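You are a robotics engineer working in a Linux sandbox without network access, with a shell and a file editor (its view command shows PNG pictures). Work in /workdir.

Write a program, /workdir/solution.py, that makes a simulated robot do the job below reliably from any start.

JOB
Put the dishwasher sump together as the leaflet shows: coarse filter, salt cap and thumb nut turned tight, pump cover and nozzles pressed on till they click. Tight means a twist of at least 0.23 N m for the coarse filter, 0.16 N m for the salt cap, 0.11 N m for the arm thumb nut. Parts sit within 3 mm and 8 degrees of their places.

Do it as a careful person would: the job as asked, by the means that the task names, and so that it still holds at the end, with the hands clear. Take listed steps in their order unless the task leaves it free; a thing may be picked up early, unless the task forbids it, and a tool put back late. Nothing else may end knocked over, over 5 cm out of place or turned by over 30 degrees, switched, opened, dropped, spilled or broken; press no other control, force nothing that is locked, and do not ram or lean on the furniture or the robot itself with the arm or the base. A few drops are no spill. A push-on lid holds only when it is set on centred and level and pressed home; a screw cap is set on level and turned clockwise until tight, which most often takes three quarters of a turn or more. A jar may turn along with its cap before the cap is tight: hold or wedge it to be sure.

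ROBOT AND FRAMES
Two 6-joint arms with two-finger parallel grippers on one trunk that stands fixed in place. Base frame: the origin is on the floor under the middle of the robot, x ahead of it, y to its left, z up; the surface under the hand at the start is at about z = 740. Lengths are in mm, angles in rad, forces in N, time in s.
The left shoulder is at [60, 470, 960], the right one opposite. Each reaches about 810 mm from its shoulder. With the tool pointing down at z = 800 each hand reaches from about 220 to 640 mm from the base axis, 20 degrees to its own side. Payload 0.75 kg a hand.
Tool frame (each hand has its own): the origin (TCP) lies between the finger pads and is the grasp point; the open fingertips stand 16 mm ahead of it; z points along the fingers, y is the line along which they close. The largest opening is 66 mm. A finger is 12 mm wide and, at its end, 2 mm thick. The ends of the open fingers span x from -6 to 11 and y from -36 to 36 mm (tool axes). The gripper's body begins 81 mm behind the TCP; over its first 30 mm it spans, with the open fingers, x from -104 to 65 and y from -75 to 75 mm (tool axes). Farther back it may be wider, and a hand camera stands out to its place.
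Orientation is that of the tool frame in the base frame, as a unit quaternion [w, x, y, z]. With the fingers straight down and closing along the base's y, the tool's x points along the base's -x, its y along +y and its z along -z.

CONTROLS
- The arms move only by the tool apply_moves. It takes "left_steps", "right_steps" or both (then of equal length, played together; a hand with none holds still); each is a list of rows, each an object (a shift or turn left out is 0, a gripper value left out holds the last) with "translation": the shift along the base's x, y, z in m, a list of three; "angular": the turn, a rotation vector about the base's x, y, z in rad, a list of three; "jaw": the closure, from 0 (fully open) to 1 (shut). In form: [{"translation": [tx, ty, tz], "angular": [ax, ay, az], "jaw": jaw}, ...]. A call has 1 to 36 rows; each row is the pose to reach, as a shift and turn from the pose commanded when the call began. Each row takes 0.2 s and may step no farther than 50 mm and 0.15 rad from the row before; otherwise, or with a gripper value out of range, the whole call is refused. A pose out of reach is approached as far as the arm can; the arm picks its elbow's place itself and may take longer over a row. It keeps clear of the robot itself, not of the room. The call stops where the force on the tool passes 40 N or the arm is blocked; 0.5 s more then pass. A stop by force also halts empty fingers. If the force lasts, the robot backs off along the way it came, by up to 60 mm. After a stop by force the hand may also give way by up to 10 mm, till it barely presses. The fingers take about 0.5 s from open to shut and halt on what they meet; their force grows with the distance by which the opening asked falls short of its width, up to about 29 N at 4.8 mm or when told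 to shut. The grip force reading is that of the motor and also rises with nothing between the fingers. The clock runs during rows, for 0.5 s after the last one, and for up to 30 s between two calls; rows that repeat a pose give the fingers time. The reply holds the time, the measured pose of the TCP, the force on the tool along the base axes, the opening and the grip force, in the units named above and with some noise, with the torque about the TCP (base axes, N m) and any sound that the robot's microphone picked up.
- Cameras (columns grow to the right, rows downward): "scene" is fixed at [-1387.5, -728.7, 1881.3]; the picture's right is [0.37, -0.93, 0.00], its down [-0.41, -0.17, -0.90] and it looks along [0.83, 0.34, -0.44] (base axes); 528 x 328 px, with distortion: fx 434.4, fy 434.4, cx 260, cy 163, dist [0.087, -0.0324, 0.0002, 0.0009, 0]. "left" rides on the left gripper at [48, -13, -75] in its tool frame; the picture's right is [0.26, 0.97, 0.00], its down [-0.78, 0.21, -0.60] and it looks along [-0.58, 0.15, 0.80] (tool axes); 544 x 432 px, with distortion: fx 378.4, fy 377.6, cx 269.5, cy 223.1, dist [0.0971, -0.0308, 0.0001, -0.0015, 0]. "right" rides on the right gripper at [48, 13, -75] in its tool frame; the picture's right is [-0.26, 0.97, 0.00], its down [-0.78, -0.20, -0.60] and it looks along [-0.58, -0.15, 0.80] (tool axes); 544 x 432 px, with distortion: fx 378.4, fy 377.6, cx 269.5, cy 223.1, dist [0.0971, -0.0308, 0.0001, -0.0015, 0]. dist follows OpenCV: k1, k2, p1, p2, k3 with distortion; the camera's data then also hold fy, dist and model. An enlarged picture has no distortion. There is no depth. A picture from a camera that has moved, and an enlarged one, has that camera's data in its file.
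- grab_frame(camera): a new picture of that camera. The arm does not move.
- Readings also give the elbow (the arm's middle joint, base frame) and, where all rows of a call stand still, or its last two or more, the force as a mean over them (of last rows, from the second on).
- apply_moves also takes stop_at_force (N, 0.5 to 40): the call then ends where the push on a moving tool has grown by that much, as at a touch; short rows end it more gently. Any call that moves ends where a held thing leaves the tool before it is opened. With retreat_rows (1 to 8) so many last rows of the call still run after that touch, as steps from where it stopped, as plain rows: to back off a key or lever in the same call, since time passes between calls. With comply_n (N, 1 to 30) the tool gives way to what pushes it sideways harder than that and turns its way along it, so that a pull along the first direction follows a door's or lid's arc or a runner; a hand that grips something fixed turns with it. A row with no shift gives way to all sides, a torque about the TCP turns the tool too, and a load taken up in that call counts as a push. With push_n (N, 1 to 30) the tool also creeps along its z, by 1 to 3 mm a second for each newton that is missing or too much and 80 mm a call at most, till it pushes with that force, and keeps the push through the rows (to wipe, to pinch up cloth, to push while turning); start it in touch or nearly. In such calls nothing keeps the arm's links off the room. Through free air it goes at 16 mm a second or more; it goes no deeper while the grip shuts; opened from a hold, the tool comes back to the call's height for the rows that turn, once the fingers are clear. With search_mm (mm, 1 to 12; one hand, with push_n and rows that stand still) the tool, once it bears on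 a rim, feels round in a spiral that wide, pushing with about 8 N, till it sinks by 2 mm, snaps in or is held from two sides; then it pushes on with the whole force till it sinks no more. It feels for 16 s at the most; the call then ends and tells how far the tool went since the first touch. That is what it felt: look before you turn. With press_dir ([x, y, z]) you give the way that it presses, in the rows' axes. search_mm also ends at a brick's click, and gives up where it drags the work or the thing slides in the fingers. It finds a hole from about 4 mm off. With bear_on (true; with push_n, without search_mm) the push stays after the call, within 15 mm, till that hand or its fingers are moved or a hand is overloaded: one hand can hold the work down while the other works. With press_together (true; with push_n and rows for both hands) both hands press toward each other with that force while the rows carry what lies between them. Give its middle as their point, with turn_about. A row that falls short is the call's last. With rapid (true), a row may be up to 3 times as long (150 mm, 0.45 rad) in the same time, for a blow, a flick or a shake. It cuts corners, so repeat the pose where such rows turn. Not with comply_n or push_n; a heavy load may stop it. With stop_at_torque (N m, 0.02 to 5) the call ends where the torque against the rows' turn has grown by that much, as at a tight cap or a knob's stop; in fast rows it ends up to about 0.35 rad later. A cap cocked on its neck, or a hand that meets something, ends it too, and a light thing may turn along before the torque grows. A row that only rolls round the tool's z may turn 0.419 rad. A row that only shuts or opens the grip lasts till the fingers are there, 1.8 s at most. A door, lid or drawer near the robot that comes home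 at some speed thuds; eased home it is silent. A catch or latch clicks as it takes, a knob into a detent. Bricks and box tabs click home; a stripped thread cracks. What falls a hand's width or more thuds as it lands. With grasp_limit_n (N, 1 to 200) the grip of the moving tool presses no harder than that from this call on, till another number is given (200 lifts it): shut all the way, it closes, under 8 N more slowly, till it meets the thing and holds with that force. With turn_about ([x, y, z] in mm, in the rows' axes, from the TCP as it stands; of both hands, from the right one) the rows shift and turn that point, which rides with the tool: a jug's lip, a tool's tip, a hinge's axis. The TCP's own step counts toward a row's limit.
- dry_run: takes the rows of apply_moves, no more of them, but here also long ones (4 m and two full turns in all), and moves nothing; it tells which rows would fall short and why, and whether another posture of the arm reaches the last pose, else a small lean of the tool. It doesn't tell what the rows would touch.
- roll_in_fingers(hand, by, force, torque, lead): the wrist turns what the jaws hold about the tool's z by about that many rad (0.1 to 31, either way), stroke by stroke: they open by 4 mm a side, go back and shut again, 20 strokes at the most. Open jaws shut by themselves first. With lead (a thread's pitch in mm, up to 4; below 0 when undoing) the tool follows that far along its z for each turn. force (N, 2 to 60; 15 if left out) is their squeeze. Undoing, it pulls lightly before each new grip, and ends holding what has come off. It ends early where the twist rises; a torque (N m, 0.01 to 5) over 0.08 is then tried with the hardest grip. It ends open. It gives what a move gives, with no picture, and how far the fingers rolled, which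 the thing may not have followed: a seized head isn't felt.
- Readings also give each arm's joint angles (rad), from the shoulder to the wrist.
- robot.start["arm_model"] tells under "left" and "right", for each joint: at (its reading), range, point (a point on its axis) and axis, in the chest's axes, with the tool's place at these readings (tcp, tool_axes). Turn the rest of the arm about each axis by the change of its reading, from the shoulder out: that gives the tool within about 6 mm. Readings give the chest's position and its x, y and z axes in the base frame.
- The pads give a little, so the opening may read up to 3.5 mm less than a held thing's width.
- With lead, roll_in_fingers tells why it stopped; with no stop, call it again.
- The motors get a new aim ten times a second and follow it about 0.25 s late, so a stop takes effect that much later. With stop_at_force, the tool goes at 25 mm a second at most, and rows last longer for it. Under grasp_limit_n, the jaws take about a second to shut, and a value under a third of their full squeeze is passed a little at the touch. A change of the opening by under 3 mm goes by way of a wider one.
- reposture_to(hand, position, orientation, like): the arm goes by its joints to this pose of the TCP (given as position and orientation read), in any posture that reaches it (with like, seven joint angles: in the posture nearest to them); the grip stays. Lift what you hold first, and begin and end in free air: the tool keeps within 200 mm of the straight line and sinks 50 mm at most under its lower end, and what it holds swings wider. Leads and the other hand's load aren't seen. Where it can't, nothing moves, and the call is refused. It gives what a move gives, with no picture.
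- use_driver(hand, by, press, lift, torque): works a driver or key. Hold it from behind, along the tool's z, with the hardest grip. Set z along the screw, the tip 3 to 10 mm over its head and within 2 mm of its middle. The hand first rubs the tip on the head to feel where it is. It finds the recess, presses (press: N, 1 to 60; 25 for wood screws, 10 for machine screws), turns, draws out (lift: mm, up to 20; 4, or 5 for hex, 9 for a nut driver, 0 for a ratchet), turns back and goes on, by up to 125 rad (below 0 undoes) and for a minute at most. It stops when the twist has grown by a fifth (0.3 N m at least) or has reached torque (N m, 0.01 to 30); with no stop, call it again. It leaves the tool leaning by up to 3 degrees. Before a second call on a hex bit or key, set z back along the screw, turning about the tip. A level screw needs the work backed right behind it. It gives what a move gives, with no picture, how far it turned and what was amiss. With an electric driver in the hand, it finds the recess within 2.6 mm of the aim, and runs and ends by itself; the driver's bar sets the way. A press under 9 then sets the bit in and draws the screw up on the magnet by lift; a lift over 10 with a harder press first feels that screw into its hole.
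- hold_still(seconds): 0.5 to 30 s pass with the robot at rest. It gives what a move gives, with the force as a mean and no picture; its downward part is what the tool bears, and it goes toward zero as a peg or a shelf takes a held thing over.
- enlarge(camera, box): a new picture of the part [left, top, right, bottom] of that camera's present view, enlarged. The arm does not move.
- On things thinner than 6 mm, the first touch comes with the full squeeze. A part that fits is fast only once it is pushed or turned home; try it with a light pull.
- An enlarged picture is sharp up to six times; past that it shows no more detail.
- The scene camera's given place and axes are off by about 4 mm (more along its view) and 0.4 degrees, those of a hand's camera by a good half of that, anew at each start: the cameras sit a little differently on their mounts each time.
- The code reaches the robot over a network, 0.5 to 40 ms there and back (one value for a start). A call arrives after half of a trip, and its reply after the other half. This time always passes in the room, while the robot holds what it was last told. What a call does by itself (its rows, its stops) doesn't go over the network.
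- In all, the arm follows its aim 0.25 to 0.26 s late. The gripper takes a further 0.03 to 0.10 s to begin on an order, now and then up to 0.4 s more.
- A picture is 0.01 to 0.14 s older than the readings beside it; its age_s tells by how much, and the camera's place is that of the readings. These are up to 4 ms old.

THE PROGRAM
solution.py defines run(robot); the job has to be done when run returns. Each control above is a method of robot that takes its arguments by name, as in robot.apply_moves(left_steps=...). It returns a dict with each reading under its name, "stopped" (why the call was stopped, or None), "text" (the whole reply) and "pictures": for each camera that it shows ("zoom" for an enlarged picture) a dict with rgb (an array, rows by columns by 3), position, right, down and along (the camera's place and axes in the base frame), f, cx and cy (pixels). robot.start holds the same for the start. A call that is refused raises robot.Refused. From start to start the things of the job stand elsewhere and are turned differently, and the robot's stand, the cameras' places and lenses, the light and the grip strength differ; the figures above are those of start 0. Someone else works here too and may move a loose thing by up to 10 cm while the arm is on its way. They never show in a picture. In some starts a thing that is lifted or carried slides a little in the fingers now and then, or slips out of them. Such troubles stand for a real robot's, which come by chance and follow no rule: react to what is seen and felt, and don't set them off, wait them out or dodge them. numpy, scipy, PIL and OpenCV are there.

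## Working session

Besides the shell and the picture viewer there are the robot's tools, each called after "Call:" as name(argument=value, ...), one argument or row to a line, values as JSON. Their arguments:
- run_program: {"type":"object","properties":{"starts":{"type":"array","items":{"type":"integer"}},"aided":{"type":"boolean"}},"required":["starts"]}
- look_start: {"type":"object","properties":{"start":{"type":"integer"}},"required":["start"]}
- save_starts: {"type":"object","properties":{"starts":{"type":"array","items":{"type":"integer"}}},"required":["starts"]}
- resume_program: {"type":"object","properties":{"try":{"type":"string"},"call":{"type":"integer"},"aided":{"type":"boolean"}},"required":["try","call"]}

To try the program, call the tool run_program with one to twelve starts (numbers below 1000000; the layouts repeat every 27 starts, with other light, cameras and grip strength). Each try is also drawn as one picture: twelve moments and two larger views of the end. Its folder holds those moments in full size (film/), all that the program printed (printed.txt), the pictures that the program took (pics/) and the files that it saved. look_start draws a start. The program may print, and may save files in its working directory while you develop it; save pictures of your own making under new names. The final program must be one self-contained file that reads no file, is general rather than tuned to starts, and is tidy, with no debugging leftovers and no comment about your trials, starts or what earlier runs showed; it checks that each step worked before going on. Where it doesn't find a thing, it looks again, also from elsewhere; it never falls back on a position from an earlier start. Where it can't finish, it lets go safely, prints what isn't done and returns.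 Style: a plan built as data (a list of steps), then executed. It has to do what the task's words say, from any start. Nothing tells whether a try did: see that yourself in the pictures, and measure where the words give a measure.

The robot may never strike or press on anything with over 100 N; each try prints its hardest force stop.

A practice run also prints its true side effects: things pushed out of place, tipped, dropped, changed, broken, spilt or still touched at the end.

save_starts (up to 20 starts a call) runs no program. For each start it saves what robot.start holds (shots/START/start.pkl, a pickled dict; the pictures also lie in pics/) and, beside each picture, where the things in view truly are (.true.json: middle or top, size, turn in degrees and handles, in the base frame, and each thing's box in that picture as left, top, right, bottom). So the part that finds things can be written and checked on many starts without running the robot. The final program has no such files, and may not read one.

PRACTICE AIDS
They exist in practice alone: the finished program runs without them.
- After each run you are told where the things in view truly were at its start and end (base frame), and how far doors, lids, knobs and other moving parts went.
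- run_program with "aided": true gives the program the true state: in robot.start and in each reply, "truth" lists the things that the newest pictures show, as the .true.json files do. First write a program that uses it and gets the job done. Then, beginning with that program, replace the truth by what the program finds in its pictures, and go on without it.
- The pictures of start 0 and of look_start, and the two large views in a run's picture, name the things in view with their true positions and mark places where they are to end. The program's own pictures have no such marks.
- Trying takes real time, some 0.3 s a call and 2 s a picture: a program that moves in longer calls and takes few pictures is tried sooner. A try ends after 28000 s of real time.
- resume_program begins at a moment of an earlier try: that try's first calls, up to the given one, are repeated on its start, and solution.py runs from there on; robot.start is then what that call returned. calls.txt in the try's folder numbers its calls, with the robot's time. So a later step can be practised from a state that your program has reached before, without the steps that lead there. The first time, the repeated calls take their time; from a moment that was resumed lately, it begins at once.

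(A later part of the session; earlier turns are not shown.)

```bash
cd /workdir; ls; wc -l src/*.py; cat mk.sh; cat dev/z0.py; cat dev/dbg.py
```

```text
dev
lay.png
lay.py
m.png
m2.png
mk.sh
mont.py
pics
runs
shots
solution.py
src
src_v1
src_v2
src_v3
src_v4
src_v5
src_v6
src_v7
src_v8
start0
   216 src/a_geom.py
   177 src/b_view.py
    57 src/c_arm.py
   102 src/d_parts.py
    92 src/e_world.py
   234 src/f_hand.py
   155 src/g_eyes.py
    70 src/h_room.py
   123 src/i_work.py
   176 src/j_route.py
   245 src/k_skills.py
   345 src/l_find.py
   346 src/w_plan.py
  2338 total
#!/bin/bash
cd /workdir; cat src/[a-w]_*.py dev/dbg.py "$@" > solution.py; python3 -c "import ast;ast.parse(open('solution.py').read())"

_run = run
def run(robot):
    r = Recorder(robot)
    try: _run(r)
    except Exception:
        import traceback; say(traceback.format_exc()); print(traceback.format_exc()[-300:])
    import resource; print('calls', len(r.log), 'min', int((_time.time()-_T0)/60), 'cpu', int(_time.process_time()), 'MB', resource.getrusage(0).ru_maxrss//1024, 'troubles', [l.split('what ')[-1] for l in _LOG if 'TROUBLE' in l])
    r.save()

import pickle, time as _time
_T0 = _time.time(); _PICS = []
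def _draw(pic, things, scale=1.5):
    im = cv2.resize(pic.raw[:, :, ::-1], None, fx=scale, fy=scale, interpolation=cv2.INTER_CUBIC)
    for k, (sh, fr) in enumerate(things):
        o = Outline(pic, sh, fr, [t for j, t in enumerate(things) if j != k], spacing=4)
        if len(o.points):
            for u in (o.pixels() + .5) * scale - .5: cv2.circle(im, tuple(np.round(u * 8).astype(int)), 5, (0, 0, 255) if k else (255, 0, 255), -1, cv2.LINE_AA, 3)
    return im
_LOG = []
def say(*a):
    line = ' '.join(np.array2string(x, precision=2, suppress_small=True, max_line_width=300) if isinstance(x, np.ndarray) else f'{x:.2f}' if isinstance(x, float) else str(x) for x in a)
    _LOG.append(f'[{len(_REC.log) - 1}] ' + line)
def deg(t): return np.asarray(t) * [1, 1, 1, 57.3, 57.3, 57.3]
def trace(tag, **k):
    if tag == 'sight':
        fit, hand, thing = k['fit'], k['hand'], k['thing']
        say('sight', hand.side, thing.name, k['seen'], fit.share, fit.count, 'f', int(k['picture'].focal[0]), 'sur', int(k['surprise']), deg(twist_of(thing.frame)))
        _REC.log[-1][2].setdefault('fits', []).append((thing.name, fit.frame, inverse(hand.camera.frame), hand.width))
    elif tag == 'truth':
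        for t in _REC.log[-1][2].get('truth', []):
            if TRUE_NAMES.get(t['name'], t['name']) in (k['thing'].name, 'sump', 'spray arm'): say('truth', t['name'], t['centre'], t['foot_top_z'], t['yaw'], t['tilt'])
    elif 'leg' in k: l = k['leg']; say(tag, k['thing'].name, l.hand.side, 'merit', l.merit, 'tilt,way,yaw', np.degrees([l.tilt, l.way, l.yaw]), [np.r_[s[:2, 3], np.degrees(yaw_of(s))].round().tolist() for s in l.spots], 'spare' * (l.grip.cost > 0))
    elif tag == 'step': keep((k['job'], k['k']), PLAN[k['k']].part)
    elif tag == 'view': v = k['view']; _REC.log[-1][2]['survey'] = (v.hand.side, v.joints, v.width)
    elif tag == 'obstacles': say(tag, [(*np.round(m).astype(int).tolist(), int(r), int(h)) for m, r, h in k['found']])
    elif tag == 'fingers': say('fingers', k['hand'].side, k['fit'].share)
    elif tag == 'travel': say('travel', k['hand'].side, k['level'], 'miss', k['hand'].pose()[:3, 3] - k['tool'][:3, 3])
    else: say(tag, *[y for n, x in k.items() for y in (n, x.side if isinstance(x, Hand) else x.name if isinstance(x, Thing) else x)])
class Recorder:
    def __init__(s, robot):
        global _REC
        s._r, s.start, s.Refused, s.log = robot, robot.start, robot.Refused, [('start', {}, robot.start)]; _REC = s
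    def __getattr__(s, name):
        if name.startswith('__'): raise AttributeError(name)
        def call(**kw):
            if len(s.log) > 1900 or _time.time() - _T0 > 5400: raise SystemError('LIMIT')
            out = getattr(s._r, name)(**kw); kept = dict(out); kept['pictures'] = {}
            for cam, p in out.get('pictures', {}).items():
                q = kept['pictures'][cam] = dict(p); data = cv2.imencode('.png', np.asarray(q.pop('rgb')))[1].tobytes()
                with open('shots.bin', 'ab') as f: q['at'] = (f.tell(), len(data)); f.write(data)
            s.log.append((name, kw, kept))
            if 'left_width' in out:
                for line in out['text'].split('\n'):
                    if not line.startswith(('time', 'left_', 'right_', 'left joints', 'right joints', 'chest', 'head pan', 'stops so', 'stopped in', 'heard: snap')): say('TEXT', line)
            if out.get('stopped'): say('STOPPED', out['stopped'])
            return out
        return call
    def save(s):
        pickle.dump(s.log, open('log.pkl', 'wb')); open('trace.txt', 'w').write('\n'.join(_LOG) + '\n')
TRUE_NAMES = {'dishwasher sump': 'sump', 'sump seal': 'seal', 'pump impeller': 'impeller', 'arm thumb nut': 'thumb nut'}
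def from_truth(cell, truth):
    for t in truth:
        name = TRUE_NAMES.get(t['name'], t['name']); c = np.array([*t['centre'][:2], t['foot_top_z'][0] - 740])
        if name in SHAPES:
            if not any(x.name == name and ('nozzle' not in name or math.dist(x.frame[:3, 3], c) < 20) for x in cell.eyes.things):
                cell.eyes.things.append(Thing(cell.world, name, cell.eyes.table, pose(c, yaw=math.radians(t['yaw'])), [4, 4, 0.05, 0.001, 0.001, 0.03]))
        else:
            g = np.mgrid[-.5:.5:60j, -.5:.5:60j, :1].reshape(3, -1).T * t['size']; p = carry(pose(c, yaw=math.radians(t['yaw'])), g)
            np.maximum.at(cell.fixed, Room.cells(p), np.float32(t['foot_top_z'][1]))

class _P(pickle.Pickler):
    def persistent_id(s, o):
        if isinstance(o, Recorder): return 'robot'
        if isinstance(o, type) and o.__module__ == Cell.__module__: return o.__name__
class _U(pickle.Unpickler):
    def persistent_load(s, k): return _REC if k == 'robot' else globals()[k]
def keep(obj, tag=''):
    n = len(_REC.log) - 1; say('KEEP', tag)
    with open(f'state_{n}.pkl', 'wb') as f: _P(f, 2).dump(obj)
def resume(run, n):
    import glob
    init, Lost.__init__ = Lost.__init__, lambda s, t: None
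    out = _U(open(glob.glob(f'/workdir/runs/{run}*/state_{n}.pkl')[0], 'rb')).load(); Lost.__init__ = init
    return out
```

```bash
cd /workdir; cat src/w_plan.py
```

```text
# ---------------------------------------------------------------- the plan

@dataclass(frozen=True)
class Step:
    part: str
    grip: Grip
    base: str           # what it goes on
    seat: tuple         # where its foot comes to rest in the base
    entry: float        # how far over the seat its foot is when it first meets the base
    leeway: float = 4   # how far over the seat it may come to a halt
    click: bool = False
    twist: float = 0.0  # N m, for a part that is turned tight


TAB_WAYS = (0, math.pi, *(side * math.pi / 2 + swing for side in (-1, 1) for swing in (-0.35, -0.2, 0, 0.2, 0.35)))
HUB_WAYS = tuple(side + swing for side in (-math.pi, 0) for swing in (-0.45, -0.22, 0, 0.22, 0.45))
BLADE_GRIPS = tuple(Grip((0, width), 3, 0, (side * x, 0), (0, math.pi), 2 * math.pi, cost=4)
                    for x, width in ((38, 30), (82, 26)) for side in (-1, 1))
HUB = Grip((37.4,), 3, 6, (0, 0), HUB_WAYS, math.pi, BLADE_GRIPS)
SUMP_GRIPS = (Grip((43,), DECK + 2.5, at=PUMP_WELL), Grip((52,), DECK + 2.5, at=FILTER_NECK), Grip((47.6,), DECK + 3, at=SALT_NECK))

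PLAN = [
    Step("seal", Grip((61,), -1), "sump", (*FILTER_NECK, DECK), 10.5, leeway=5.5),
    Step("impeller", Grip((12.6,), 14, 19), "sump", (*PUMP_WELL, DECK), 15.4),
    Step("flat screen", Grip((32, 8), 6, 10, (10, 42), TAB_WAYS, 2 * math.pi), "sump", (-68, 0, 50.2), 6.6, leeway=2),
    Step("pump cover", Grip((50.8,), 12, 21), "sump", (*PUMP_WELL, DECK), 10, leeway=2, click=True),
    Step("fine filter", Grip((45.6,), 50), "sump", (*FILTER_NECK, 10), 46.5),
    Step("salt cap", Grip((56.4,), 5, 10), "sump", (*SALT_NECK, 56.3), 5.4, leeway=2, twist=0.16),
    Step("bearing ring", Grip((27.6,), 2, 3), "sump", (*SPINDLE, 84), 32.3),
    Step("coarse filter", Grip((51.2,), 44), "sump", (*FILTER_NECK, 26.2), 41.8, leeway=2, twist=0.23),
    Step("spray arm", HUB, "sump", (*SPINDLE, 93), 23.3),
    Step("thumb nut", Grip((29.6,), 6, 8), "sump", (*SPINDLE, 116.4), 0, leeway=2, twist=0.11),
    Step("blue nozzle", Grip((16,), 3, 6), "spray arm", (INNER_PEG, 0, BLADE), 6.5, click=True),
    Step("blue nozzle", Grip((16,), 3, 6), "spray arm", (-INNER_PEG, 0, BLADE), 6.5, click=True),
    Step("orange nozzle", Grip((16,), 4, 10), "spray arm", (OUTER_PEG, 0, BLADE), 6.5, click=True),
    Step("orange nozzle", Grip((16,), 4, 10), "spray arm", (-OUTER_PEG, 0, BLADE), 6.5, click=True),
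]


class Job:
    """Carries the plan out."""

    def __init__(self, robot):
        self.cell = Cell(robot)
        self.eyes, self.skills = self.cell.eyes, Skills(self.cell)
        self.finder = Finder(self.cell, sorted(["sump"] + [step.part for step in PLAN], key=list(LOOKS).index))
        self.fitted, self.threaded, self.lost, self.cleared, self.trouble = {}, {}, {}, [], None

    def loose(self, name):
        return [thing for thing in self.eyes.named(name) if thing not in self.fitted.values()]

    def seats(self, sump):
        """The pose of each step's part when all are on a sump at this pose."""
        bases, seats = {"sump": sump}, {}
        for step in PLAN:
            seats[step] = bases[step.part] = bases[step.base] @ pose(step.seat)
        return seats

    def router(self, grip, *without):
        return Router(self.cell.hands, self.cell.room(*without), grip)

    def route(self, thing, step, seat, *without):
        router = self.router(step.grip, thing, *without)
        return router.first_leg(thing, router.seat_ratings(seat, step.entry))

    def parts(self):
        """The loose parts, each with a step that uses it."""
        return {thing: step for step in PLAN for thing in self.loose(step.part)}

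    def prospect(self, sump, frame, parts):
        """How well all seats, and these parts, could be reached with the sump at this pose."""
        room, merits = Room(self.cell.fixed, [(sump.shape, frame)]), []
        for step, seat in self.seats(frame).items():
            router = Router(self.cell.hands, room, step.grip)
            merits.append(router.best(router.seat_ratings(seat, step.entry)))
            if step.twist:
                leg = router.best_stroke(seat)
                merits.append(EASY + 25 * ((-leg.yaw if leg else 0) - 1.3))
        merits += [Router(self.cell.hands, room, step.grip).ease(thing.pose()) for thing, step in parts.items()]
        return np.clip(np.subtract(merits, EASY), HOPELESS, 0).sum()

    def in_way(self, shape, frames, margin):
        """The loose parts that stand too near to a shape at these poses."""
        swept = Room(np.zeros_like(self.cell.fixed), [(shape, frame) for frame in frames])
        return [thing for thing in self.parts() if swept.gap(thing.shape, thing.pose()) < margin]

    def clear(self, shape, frames, things):
        """Set these parts aside, away from a shape at these poses."""
        try:
            self.finder.map_obstacles(kept=np.vstack([carry(frame, shape.relief) for frame in frames]))
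            for thing in things:
                self.cleared.append(thing)
                self.set_aside(thing)
        finally:
            self.finder.map_obstacles()

    def best_path(self, sump):
        """The poses along which it pays best to slide the sump, if it pays at all, and the parts in their way."""
        start, parts = sump.pose(), self.parts()
        room, now = self.cell.room(sump, *parts), self.prospect(sump, start, parts)
        best, gain = ([], []), 8
        for length, angle in itertools.product((20, 35, 50, 75), np.radians([180, 145, 215, 110, 250])):
            path, margin = [shifted(start, share * length * heading(angle)) for share in (1 / 3, 2 / 3, 1)], 6 + 0.1 * length
            hindering = self.in_way(sump.shape, path, margin)
            cost = now + 0.1 * length + sum(5 + 30 * self.cleared.count(thing) ** 2 for thing in hindering)
            if -cost > gain and min(room.gap(sump.shape, frame) for frame in path) > margin:
                after = self.prospect(sump, path[-1], {thing: parts[thing] for thing in parts if thing not in hindering})
                if after - cost > gain:
                    best, gain = (path, hindering), after - cost
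        trace("prospect", now=now, gain=gain, shift=(best[0][-1] - start)[:3, 3] if best[0] else None, hindering=[thing.name for thing in best[1]])
        return best

    def draw_near(self):
        """Pull the sump nearer where it, or a part behind it, is hard to reach."""
        sump, = self.eyes.named("sump")
        path, hindering = self.best_path(sump)
        if not path:
            return
        self.clear(sump.shape, path, hindering)
        shift, legs = (path[-1] - sump.pose())[:3, 3] * (1, 1, 0), []
        for router in map(self.router, SUMP_GRIPS):
            leg = router.leg(router.ratings(sump.pose()), router.ratings(path[-1]))
            lever = abs(np.cross(sump.pose()[:3, :2] @ leg.grip.at, unit(shift))[2])
            legs.append(replace(leg, merit=leg.merit - 0.15 * lever))
        if max(legs, key=MERIT).merit > HOPELESS:
            self.skills.drag(sump, max(legs, key=MERIT), shift)

    def fetch(self):
        """Bring to the front the parts that would be hard to take once the sump is built up."""
        sump, = self.eyes.named("sump")
        built = [(sump.shape, sump.pose())]
        bare = Room(self.cell.fixed, built)
        for step, seat in self.seats(sump.pose()).items():
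            routers = [Router(self.cell.hands, room, step.grip) for room in (bare, Room(self.cell.fixed, built))]
            for thing in self.loose(step.part):
                now, later = (router.ease(thing.pose()) for router in routers)
                if later < min(EASY, now - 3):
                    self.attempt(self.set_aside, thing, tries=3)
            built.append((SHAPES[step.part], seat))

    def make_room(self, thing):
        """Set aside the loose part that most hinders the taking of a thing. Tell whether there was one."""
        def ease(*without):
            return self.router(self.parts()[thing].grip, thing, *without).ease(thing.pose())

        near = [other for other in self.parts() if 0 < math.dist(other.pose()[:3, 3], thing.pose()[:3, 3]) < 230]
        now = ease()
        if now > HARD or ease(*near) <= now + 10:
            return False
        other = max(near, key=lambda other: ease(other) - ease(*(third for third in near if third is not other)))
        trace("room", thing=thing, other=other, now=now)
        self.set_aside(other, patience=0)
        return True

    def make_way(self, thing, step, seat, now):
        """Clear small parts off the spots that would give a large part a better route. Tell whether there were any."""
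        small = [other for other in self.parts() if other.shape.radius < LARGE < thing.shape.radius]
        leg = self.route(thing, step, seat, *small)
        hindering = [other for other in self.in_way(thing.shape, leg.spots, 25) if other in small]
        if not hindering or leg.merit <= now + 10 + 5 * len(hindering):
            return False
        trace("way", thing=thing, hindering=[other.name for other in hindering], merit=leg.merit)
        self.clear(thing.shape, leg.spots, hindering)
        return True

    def set_aside(self, thing, patience=2):
        """Carry a loose part to a free spot."""
        for _ in range(patience):
            if not self.make_room(thing):
                break
        (sump,), step = self.eyes.named("sump"), self.parts()[thing]
        router = self.router(step.grip, thing)
        there = router.seat_ratings(self.seats(sump.pose())[step], step.entry)
        there = {hand: np.maximum(table - max(router.best(there), HOPELESS), HARD) for hand, table in there.items()}
        self.move(thing, router.first_leg(thing, there, direct=False))

    def move(self, thing, leg):
        """Take a part, and set it down if the leg ends on a spot."""
        trace("route", thing=thing, leg=leg)
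        if leg.merit < HOPELESS:
            raise Trouble(f"no hand can bring the {thing.name} to its place")
        self.skills.take(thing, leg)
        if leg.spots:
            self.skills.set_down(leg.hand, leg.spots[0] @ pose(yaw=leg.yaw))

    def bring(self, step, base):
        """Take the step's part, by way of the table if need be. Tell the part and how it is to be turned on its seat."""
        if not self.loose(step.part):
            self.finder.seek(next(thing for thing in self.finder.all if thing.name == step.part and thing not in self.eyes.things))
        for _ in range(7):
            seat = base.pose() @ pose(step.seat)
            legs = {thing: self.route(thing, step, seat) for thing in self.loose(step.part)}
            thing, leg = max(legs.items(), key=lambda option: option[1].merit)
            if leg.merit > HARD or not (self.make_room(thing) or self.make_way(thing, step, seat, leg.merit)):
                self.move(thing, leg)
                if not leg.spots:
                    return thing, leg.yaw
        raise Trouble(f"no hand can bring the {step.part} to its place")

    def fit(self, step):
        """Set the step's part on its seat, make it fast and check that."""
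        base, = self.eyes.named(step.base)
        thing, felt = self.threaded.get(step), True
        if step in self.fitted:
            return
        if step.base == "spray arm":
            self.square(math.radians(15))
            thing, yaw = self.bring(step, base)
            hand = thing.parent
            self.skills.plug(hand, step, base, yaw)
        elif thing not in self.eyes.things or thing.parent is not base:
            thing, yaw = self.bring(step, base)
            hand = thing.parent
            felt = self.skills.insert(hand, step, base, yaw) < 2 or step.twist > 0
        if step.twist:
            self.threaded[step] = thing
            hand = self.skills.tighten(thing, base, step.seat[:2], step.grip, step.twist)
        elif step.click:
            self.fitted[step] = thing
            self.skills.let_go(hand, base)
            thing.put(base, pose(step.seat), EXACT)
            return
        else:
            self.skills.let_go(hand, base)
        self.confirm(hand, thing, base, step, felt)
        self.fitted[step] = thing

    def confirm(self, hand, thing, base, step, felt):
        """See that a part sits on its seat. Where it was felt to get there, only a clear sight speaks against that."""
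        azimuth, tilt = bearing(hand.pose())
        for swing in (0, 0.9):
            self.cell.view(hand, thing, azimuth - math.copysign(swing, hand.joints[5]), tilt)
            if self.eyes.sight(hand, hand.look(), base, NUDGED) is False:
                raise Lost(base)
            picture = self.eyes.zoom(hand, thing)
            free = self.eyes.measure(hand, picture, thing, SLID)
            found = inverse(base.pose()) @ hand.camera.pose() @ free.frame
            seat = pose((*step.seat[:2], thing.frame[2, 3] if step.twist else step.seat[2]), yaw=yaw_of(found))
            thing.put(base, seat, EXACT)
            home = self.eyes.measure(hand, picture, thing, SLID / 4)
            off = twist_of(inverse(seat) @ found)
            trace("seated", thing=thing, free=free.share, off=deg(off), home=home.share, felt=bool(felt))
            trace("truth", thing=thing)
            seen = max(free.share, home.share) > 0.35
            askew = (np.linalg.norm(off.reshape(2, 3), axis=1) > (2.8, 0.1)).any() and off[2] > -1.5
            if seen and not (askew and (not felt or free.share > max(0.8, home.share + 0.2))):
                return
        if seen:
            thing.put(base, found, SLID)
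            raise Trouble(f"the {step.part} does not sit right")
        if not step.twist:
            raise Lost(thing)

    def find_arm(self, arm):
        """See how the spray arm has spun on the sump, from another side if need be."""
        for hand in sorted(self.cell.hands, key=lambda hand: math.dist(hand.pose()[:3, 3], arm.pose()[:3, 3])):
            self.cell.view(hand, arm)
            picture = hand.look()
            if self.eyes.sight(hand, picture, arm.parent, NUDGED) and self.eyes.sight_spun(hand, picture, arm):
                return
        raise Lost(arm.parent)

    def square(self, tolerance):
        """Turn the spray arm by its hub till it is in line with the sump."""
        arm, = self.eyes.named("spray arm")
        for _ in range(6):
            self.find_arm(arm)
            angle = -wrap(yaw_of(arm.frame), math.pi)
            trace("square", angle=math.degrees(angle)); trace("truth", thing=arm)
            if abs(angle) < tolerance:
                return
            router = self.router(replace(HUB, period=2 * math.pi), arm, *self.eyes.named("thumb nut"))
            here = router.ratings(arm.pose())
            legs = {part: router.leg(here, router.ratings(arm.pose() @ pose(yaw=part))) for part in (angle, angle / 2)}
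            part = max(legs, key=lambda part: legs[part].merit + 20 * part / angle)
            trace("swing", thing=arm, leg=legs[part])
            self.skills.swing(arm, legs[part], yaw_of(arm.frame) + part)
        raise Trouble("the spray arm does not stay in line with the sump")

    def attempt(self, action, *arguments, tries=6):
        """Try an action, each time with empty hands and with what got lost found again. Tell whether it worked."""
        for _ in range(tries):
            try:
                self.free_hands()
                for thing, clues in list(self.lost.items()):
                    self.finder.seek(thing, *clues)
                    del self.lost[thing]
                action(*arguments)
                return True
            except (Trouble, ValueError, self.cell.robot.Refused) as trouble:
                trace("TROUBLE", what=str(trouble) if isinstance(trouble, Trouble) else __import__("traceback").format_exc()[-400:])
                self.trouble = trouble
                if isinstance(trouble, Lost) and trouble.thing not in self.fitted.values():
                    self.lost[trouble.thing] = trouble.thing.pose()[:3, 3], self.perches(trouble.thing)
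        return False

    def perches(self, thing):
        """The poses on its seat at which a part may have landed, if it slipped from a hand just over that."""
        frame, found = thing.pose(), []
        for step in PLAN:
            if step.part == thing.name and step not in self.fitted and thing.parent in self.cell.hands:
                seats = [carry(base.pose(), step.seat) for base in self.eyes.named(step.base)]
                found += [pose(seat + height * UP, yaw=yaw_of(frame)) for seat in seats for height in {0, min(step.entry, 6)}
                          if math.dist(seat[:2], frame[:2, 3]) < 20]
        return found

    def free_hands(self):
        for hand in self.cell.hands:
            if hand.held and not hand.robbed:
                self.cell.rise(hand, 30)
                self.skills.put_away(hand)
            elif hand.held:
                self.skills.let_go(hand, self.eyes.table)
            elif not hand.opening:
                hand.grip(min(FULL_OPENING, hand.width + 14))
                self.cell.rise(hand, 30)

    def withdraw(self):
        for hand in self.cell.hands:
            self.cell.park(hand)

    def assemble(self):
        """Tell what could not be done."""
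        if not self.attempt(self.finder.survey, tries=2):
            return [step.part for step in PLAN]
        self.attempt(self.draw_near, tries=5)
        self.fetch()
        return self.build(0)

    def build(self, first):
        for k, step in list(enumerate(PLAN))[first:]:
            trace("step", job=self, k=k)
            if not self.attempt(self.fit, step):
                return [step.part for step in PLAN[k:]]
            for hand in self.cell.hands:
                hand.shunned.clear()
        return [] if self.attempt(self.square, math.radians(4)) else ["spray arm in line"]


def run(robot):
    job = Job(robot)
    undone = job.assemble()
    print(f"Not done: {', '.join(undone)} ({job.trouble})." if undone else "The sump is put together.")
    job.lost.clear()
    job.attempt(job.withdraw)
```

```bash
cd /workdir; ./mk.sh dev/z0.py; wc -l solution.py; tail -12 solution.py | cut -c1-150
```

```text
2423 solution.py
    init, Lost.__init__ = Lost.__init__, lambda s, t: None
    out = _U(open(glob.glob(f'/workdir/runs/{run}*/state_{n}.pkl')[0], 'rb')).load(); Lost.__init__ = init
    return out

_run = run
def run(robot):
    r = Recorder(robot)
    try: _run(r)
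    except Exception:
        import traceback; say(traceback.format_exc()); print(traceback.format_exc()[-300:])
    import resource; print('calls', len(r.log), 'min', int((_time.time()-_T0)/60), 'cpu', int(_time.process_time()), 'MB', resource.getrusage(0).ru_ma
    r.save()
```

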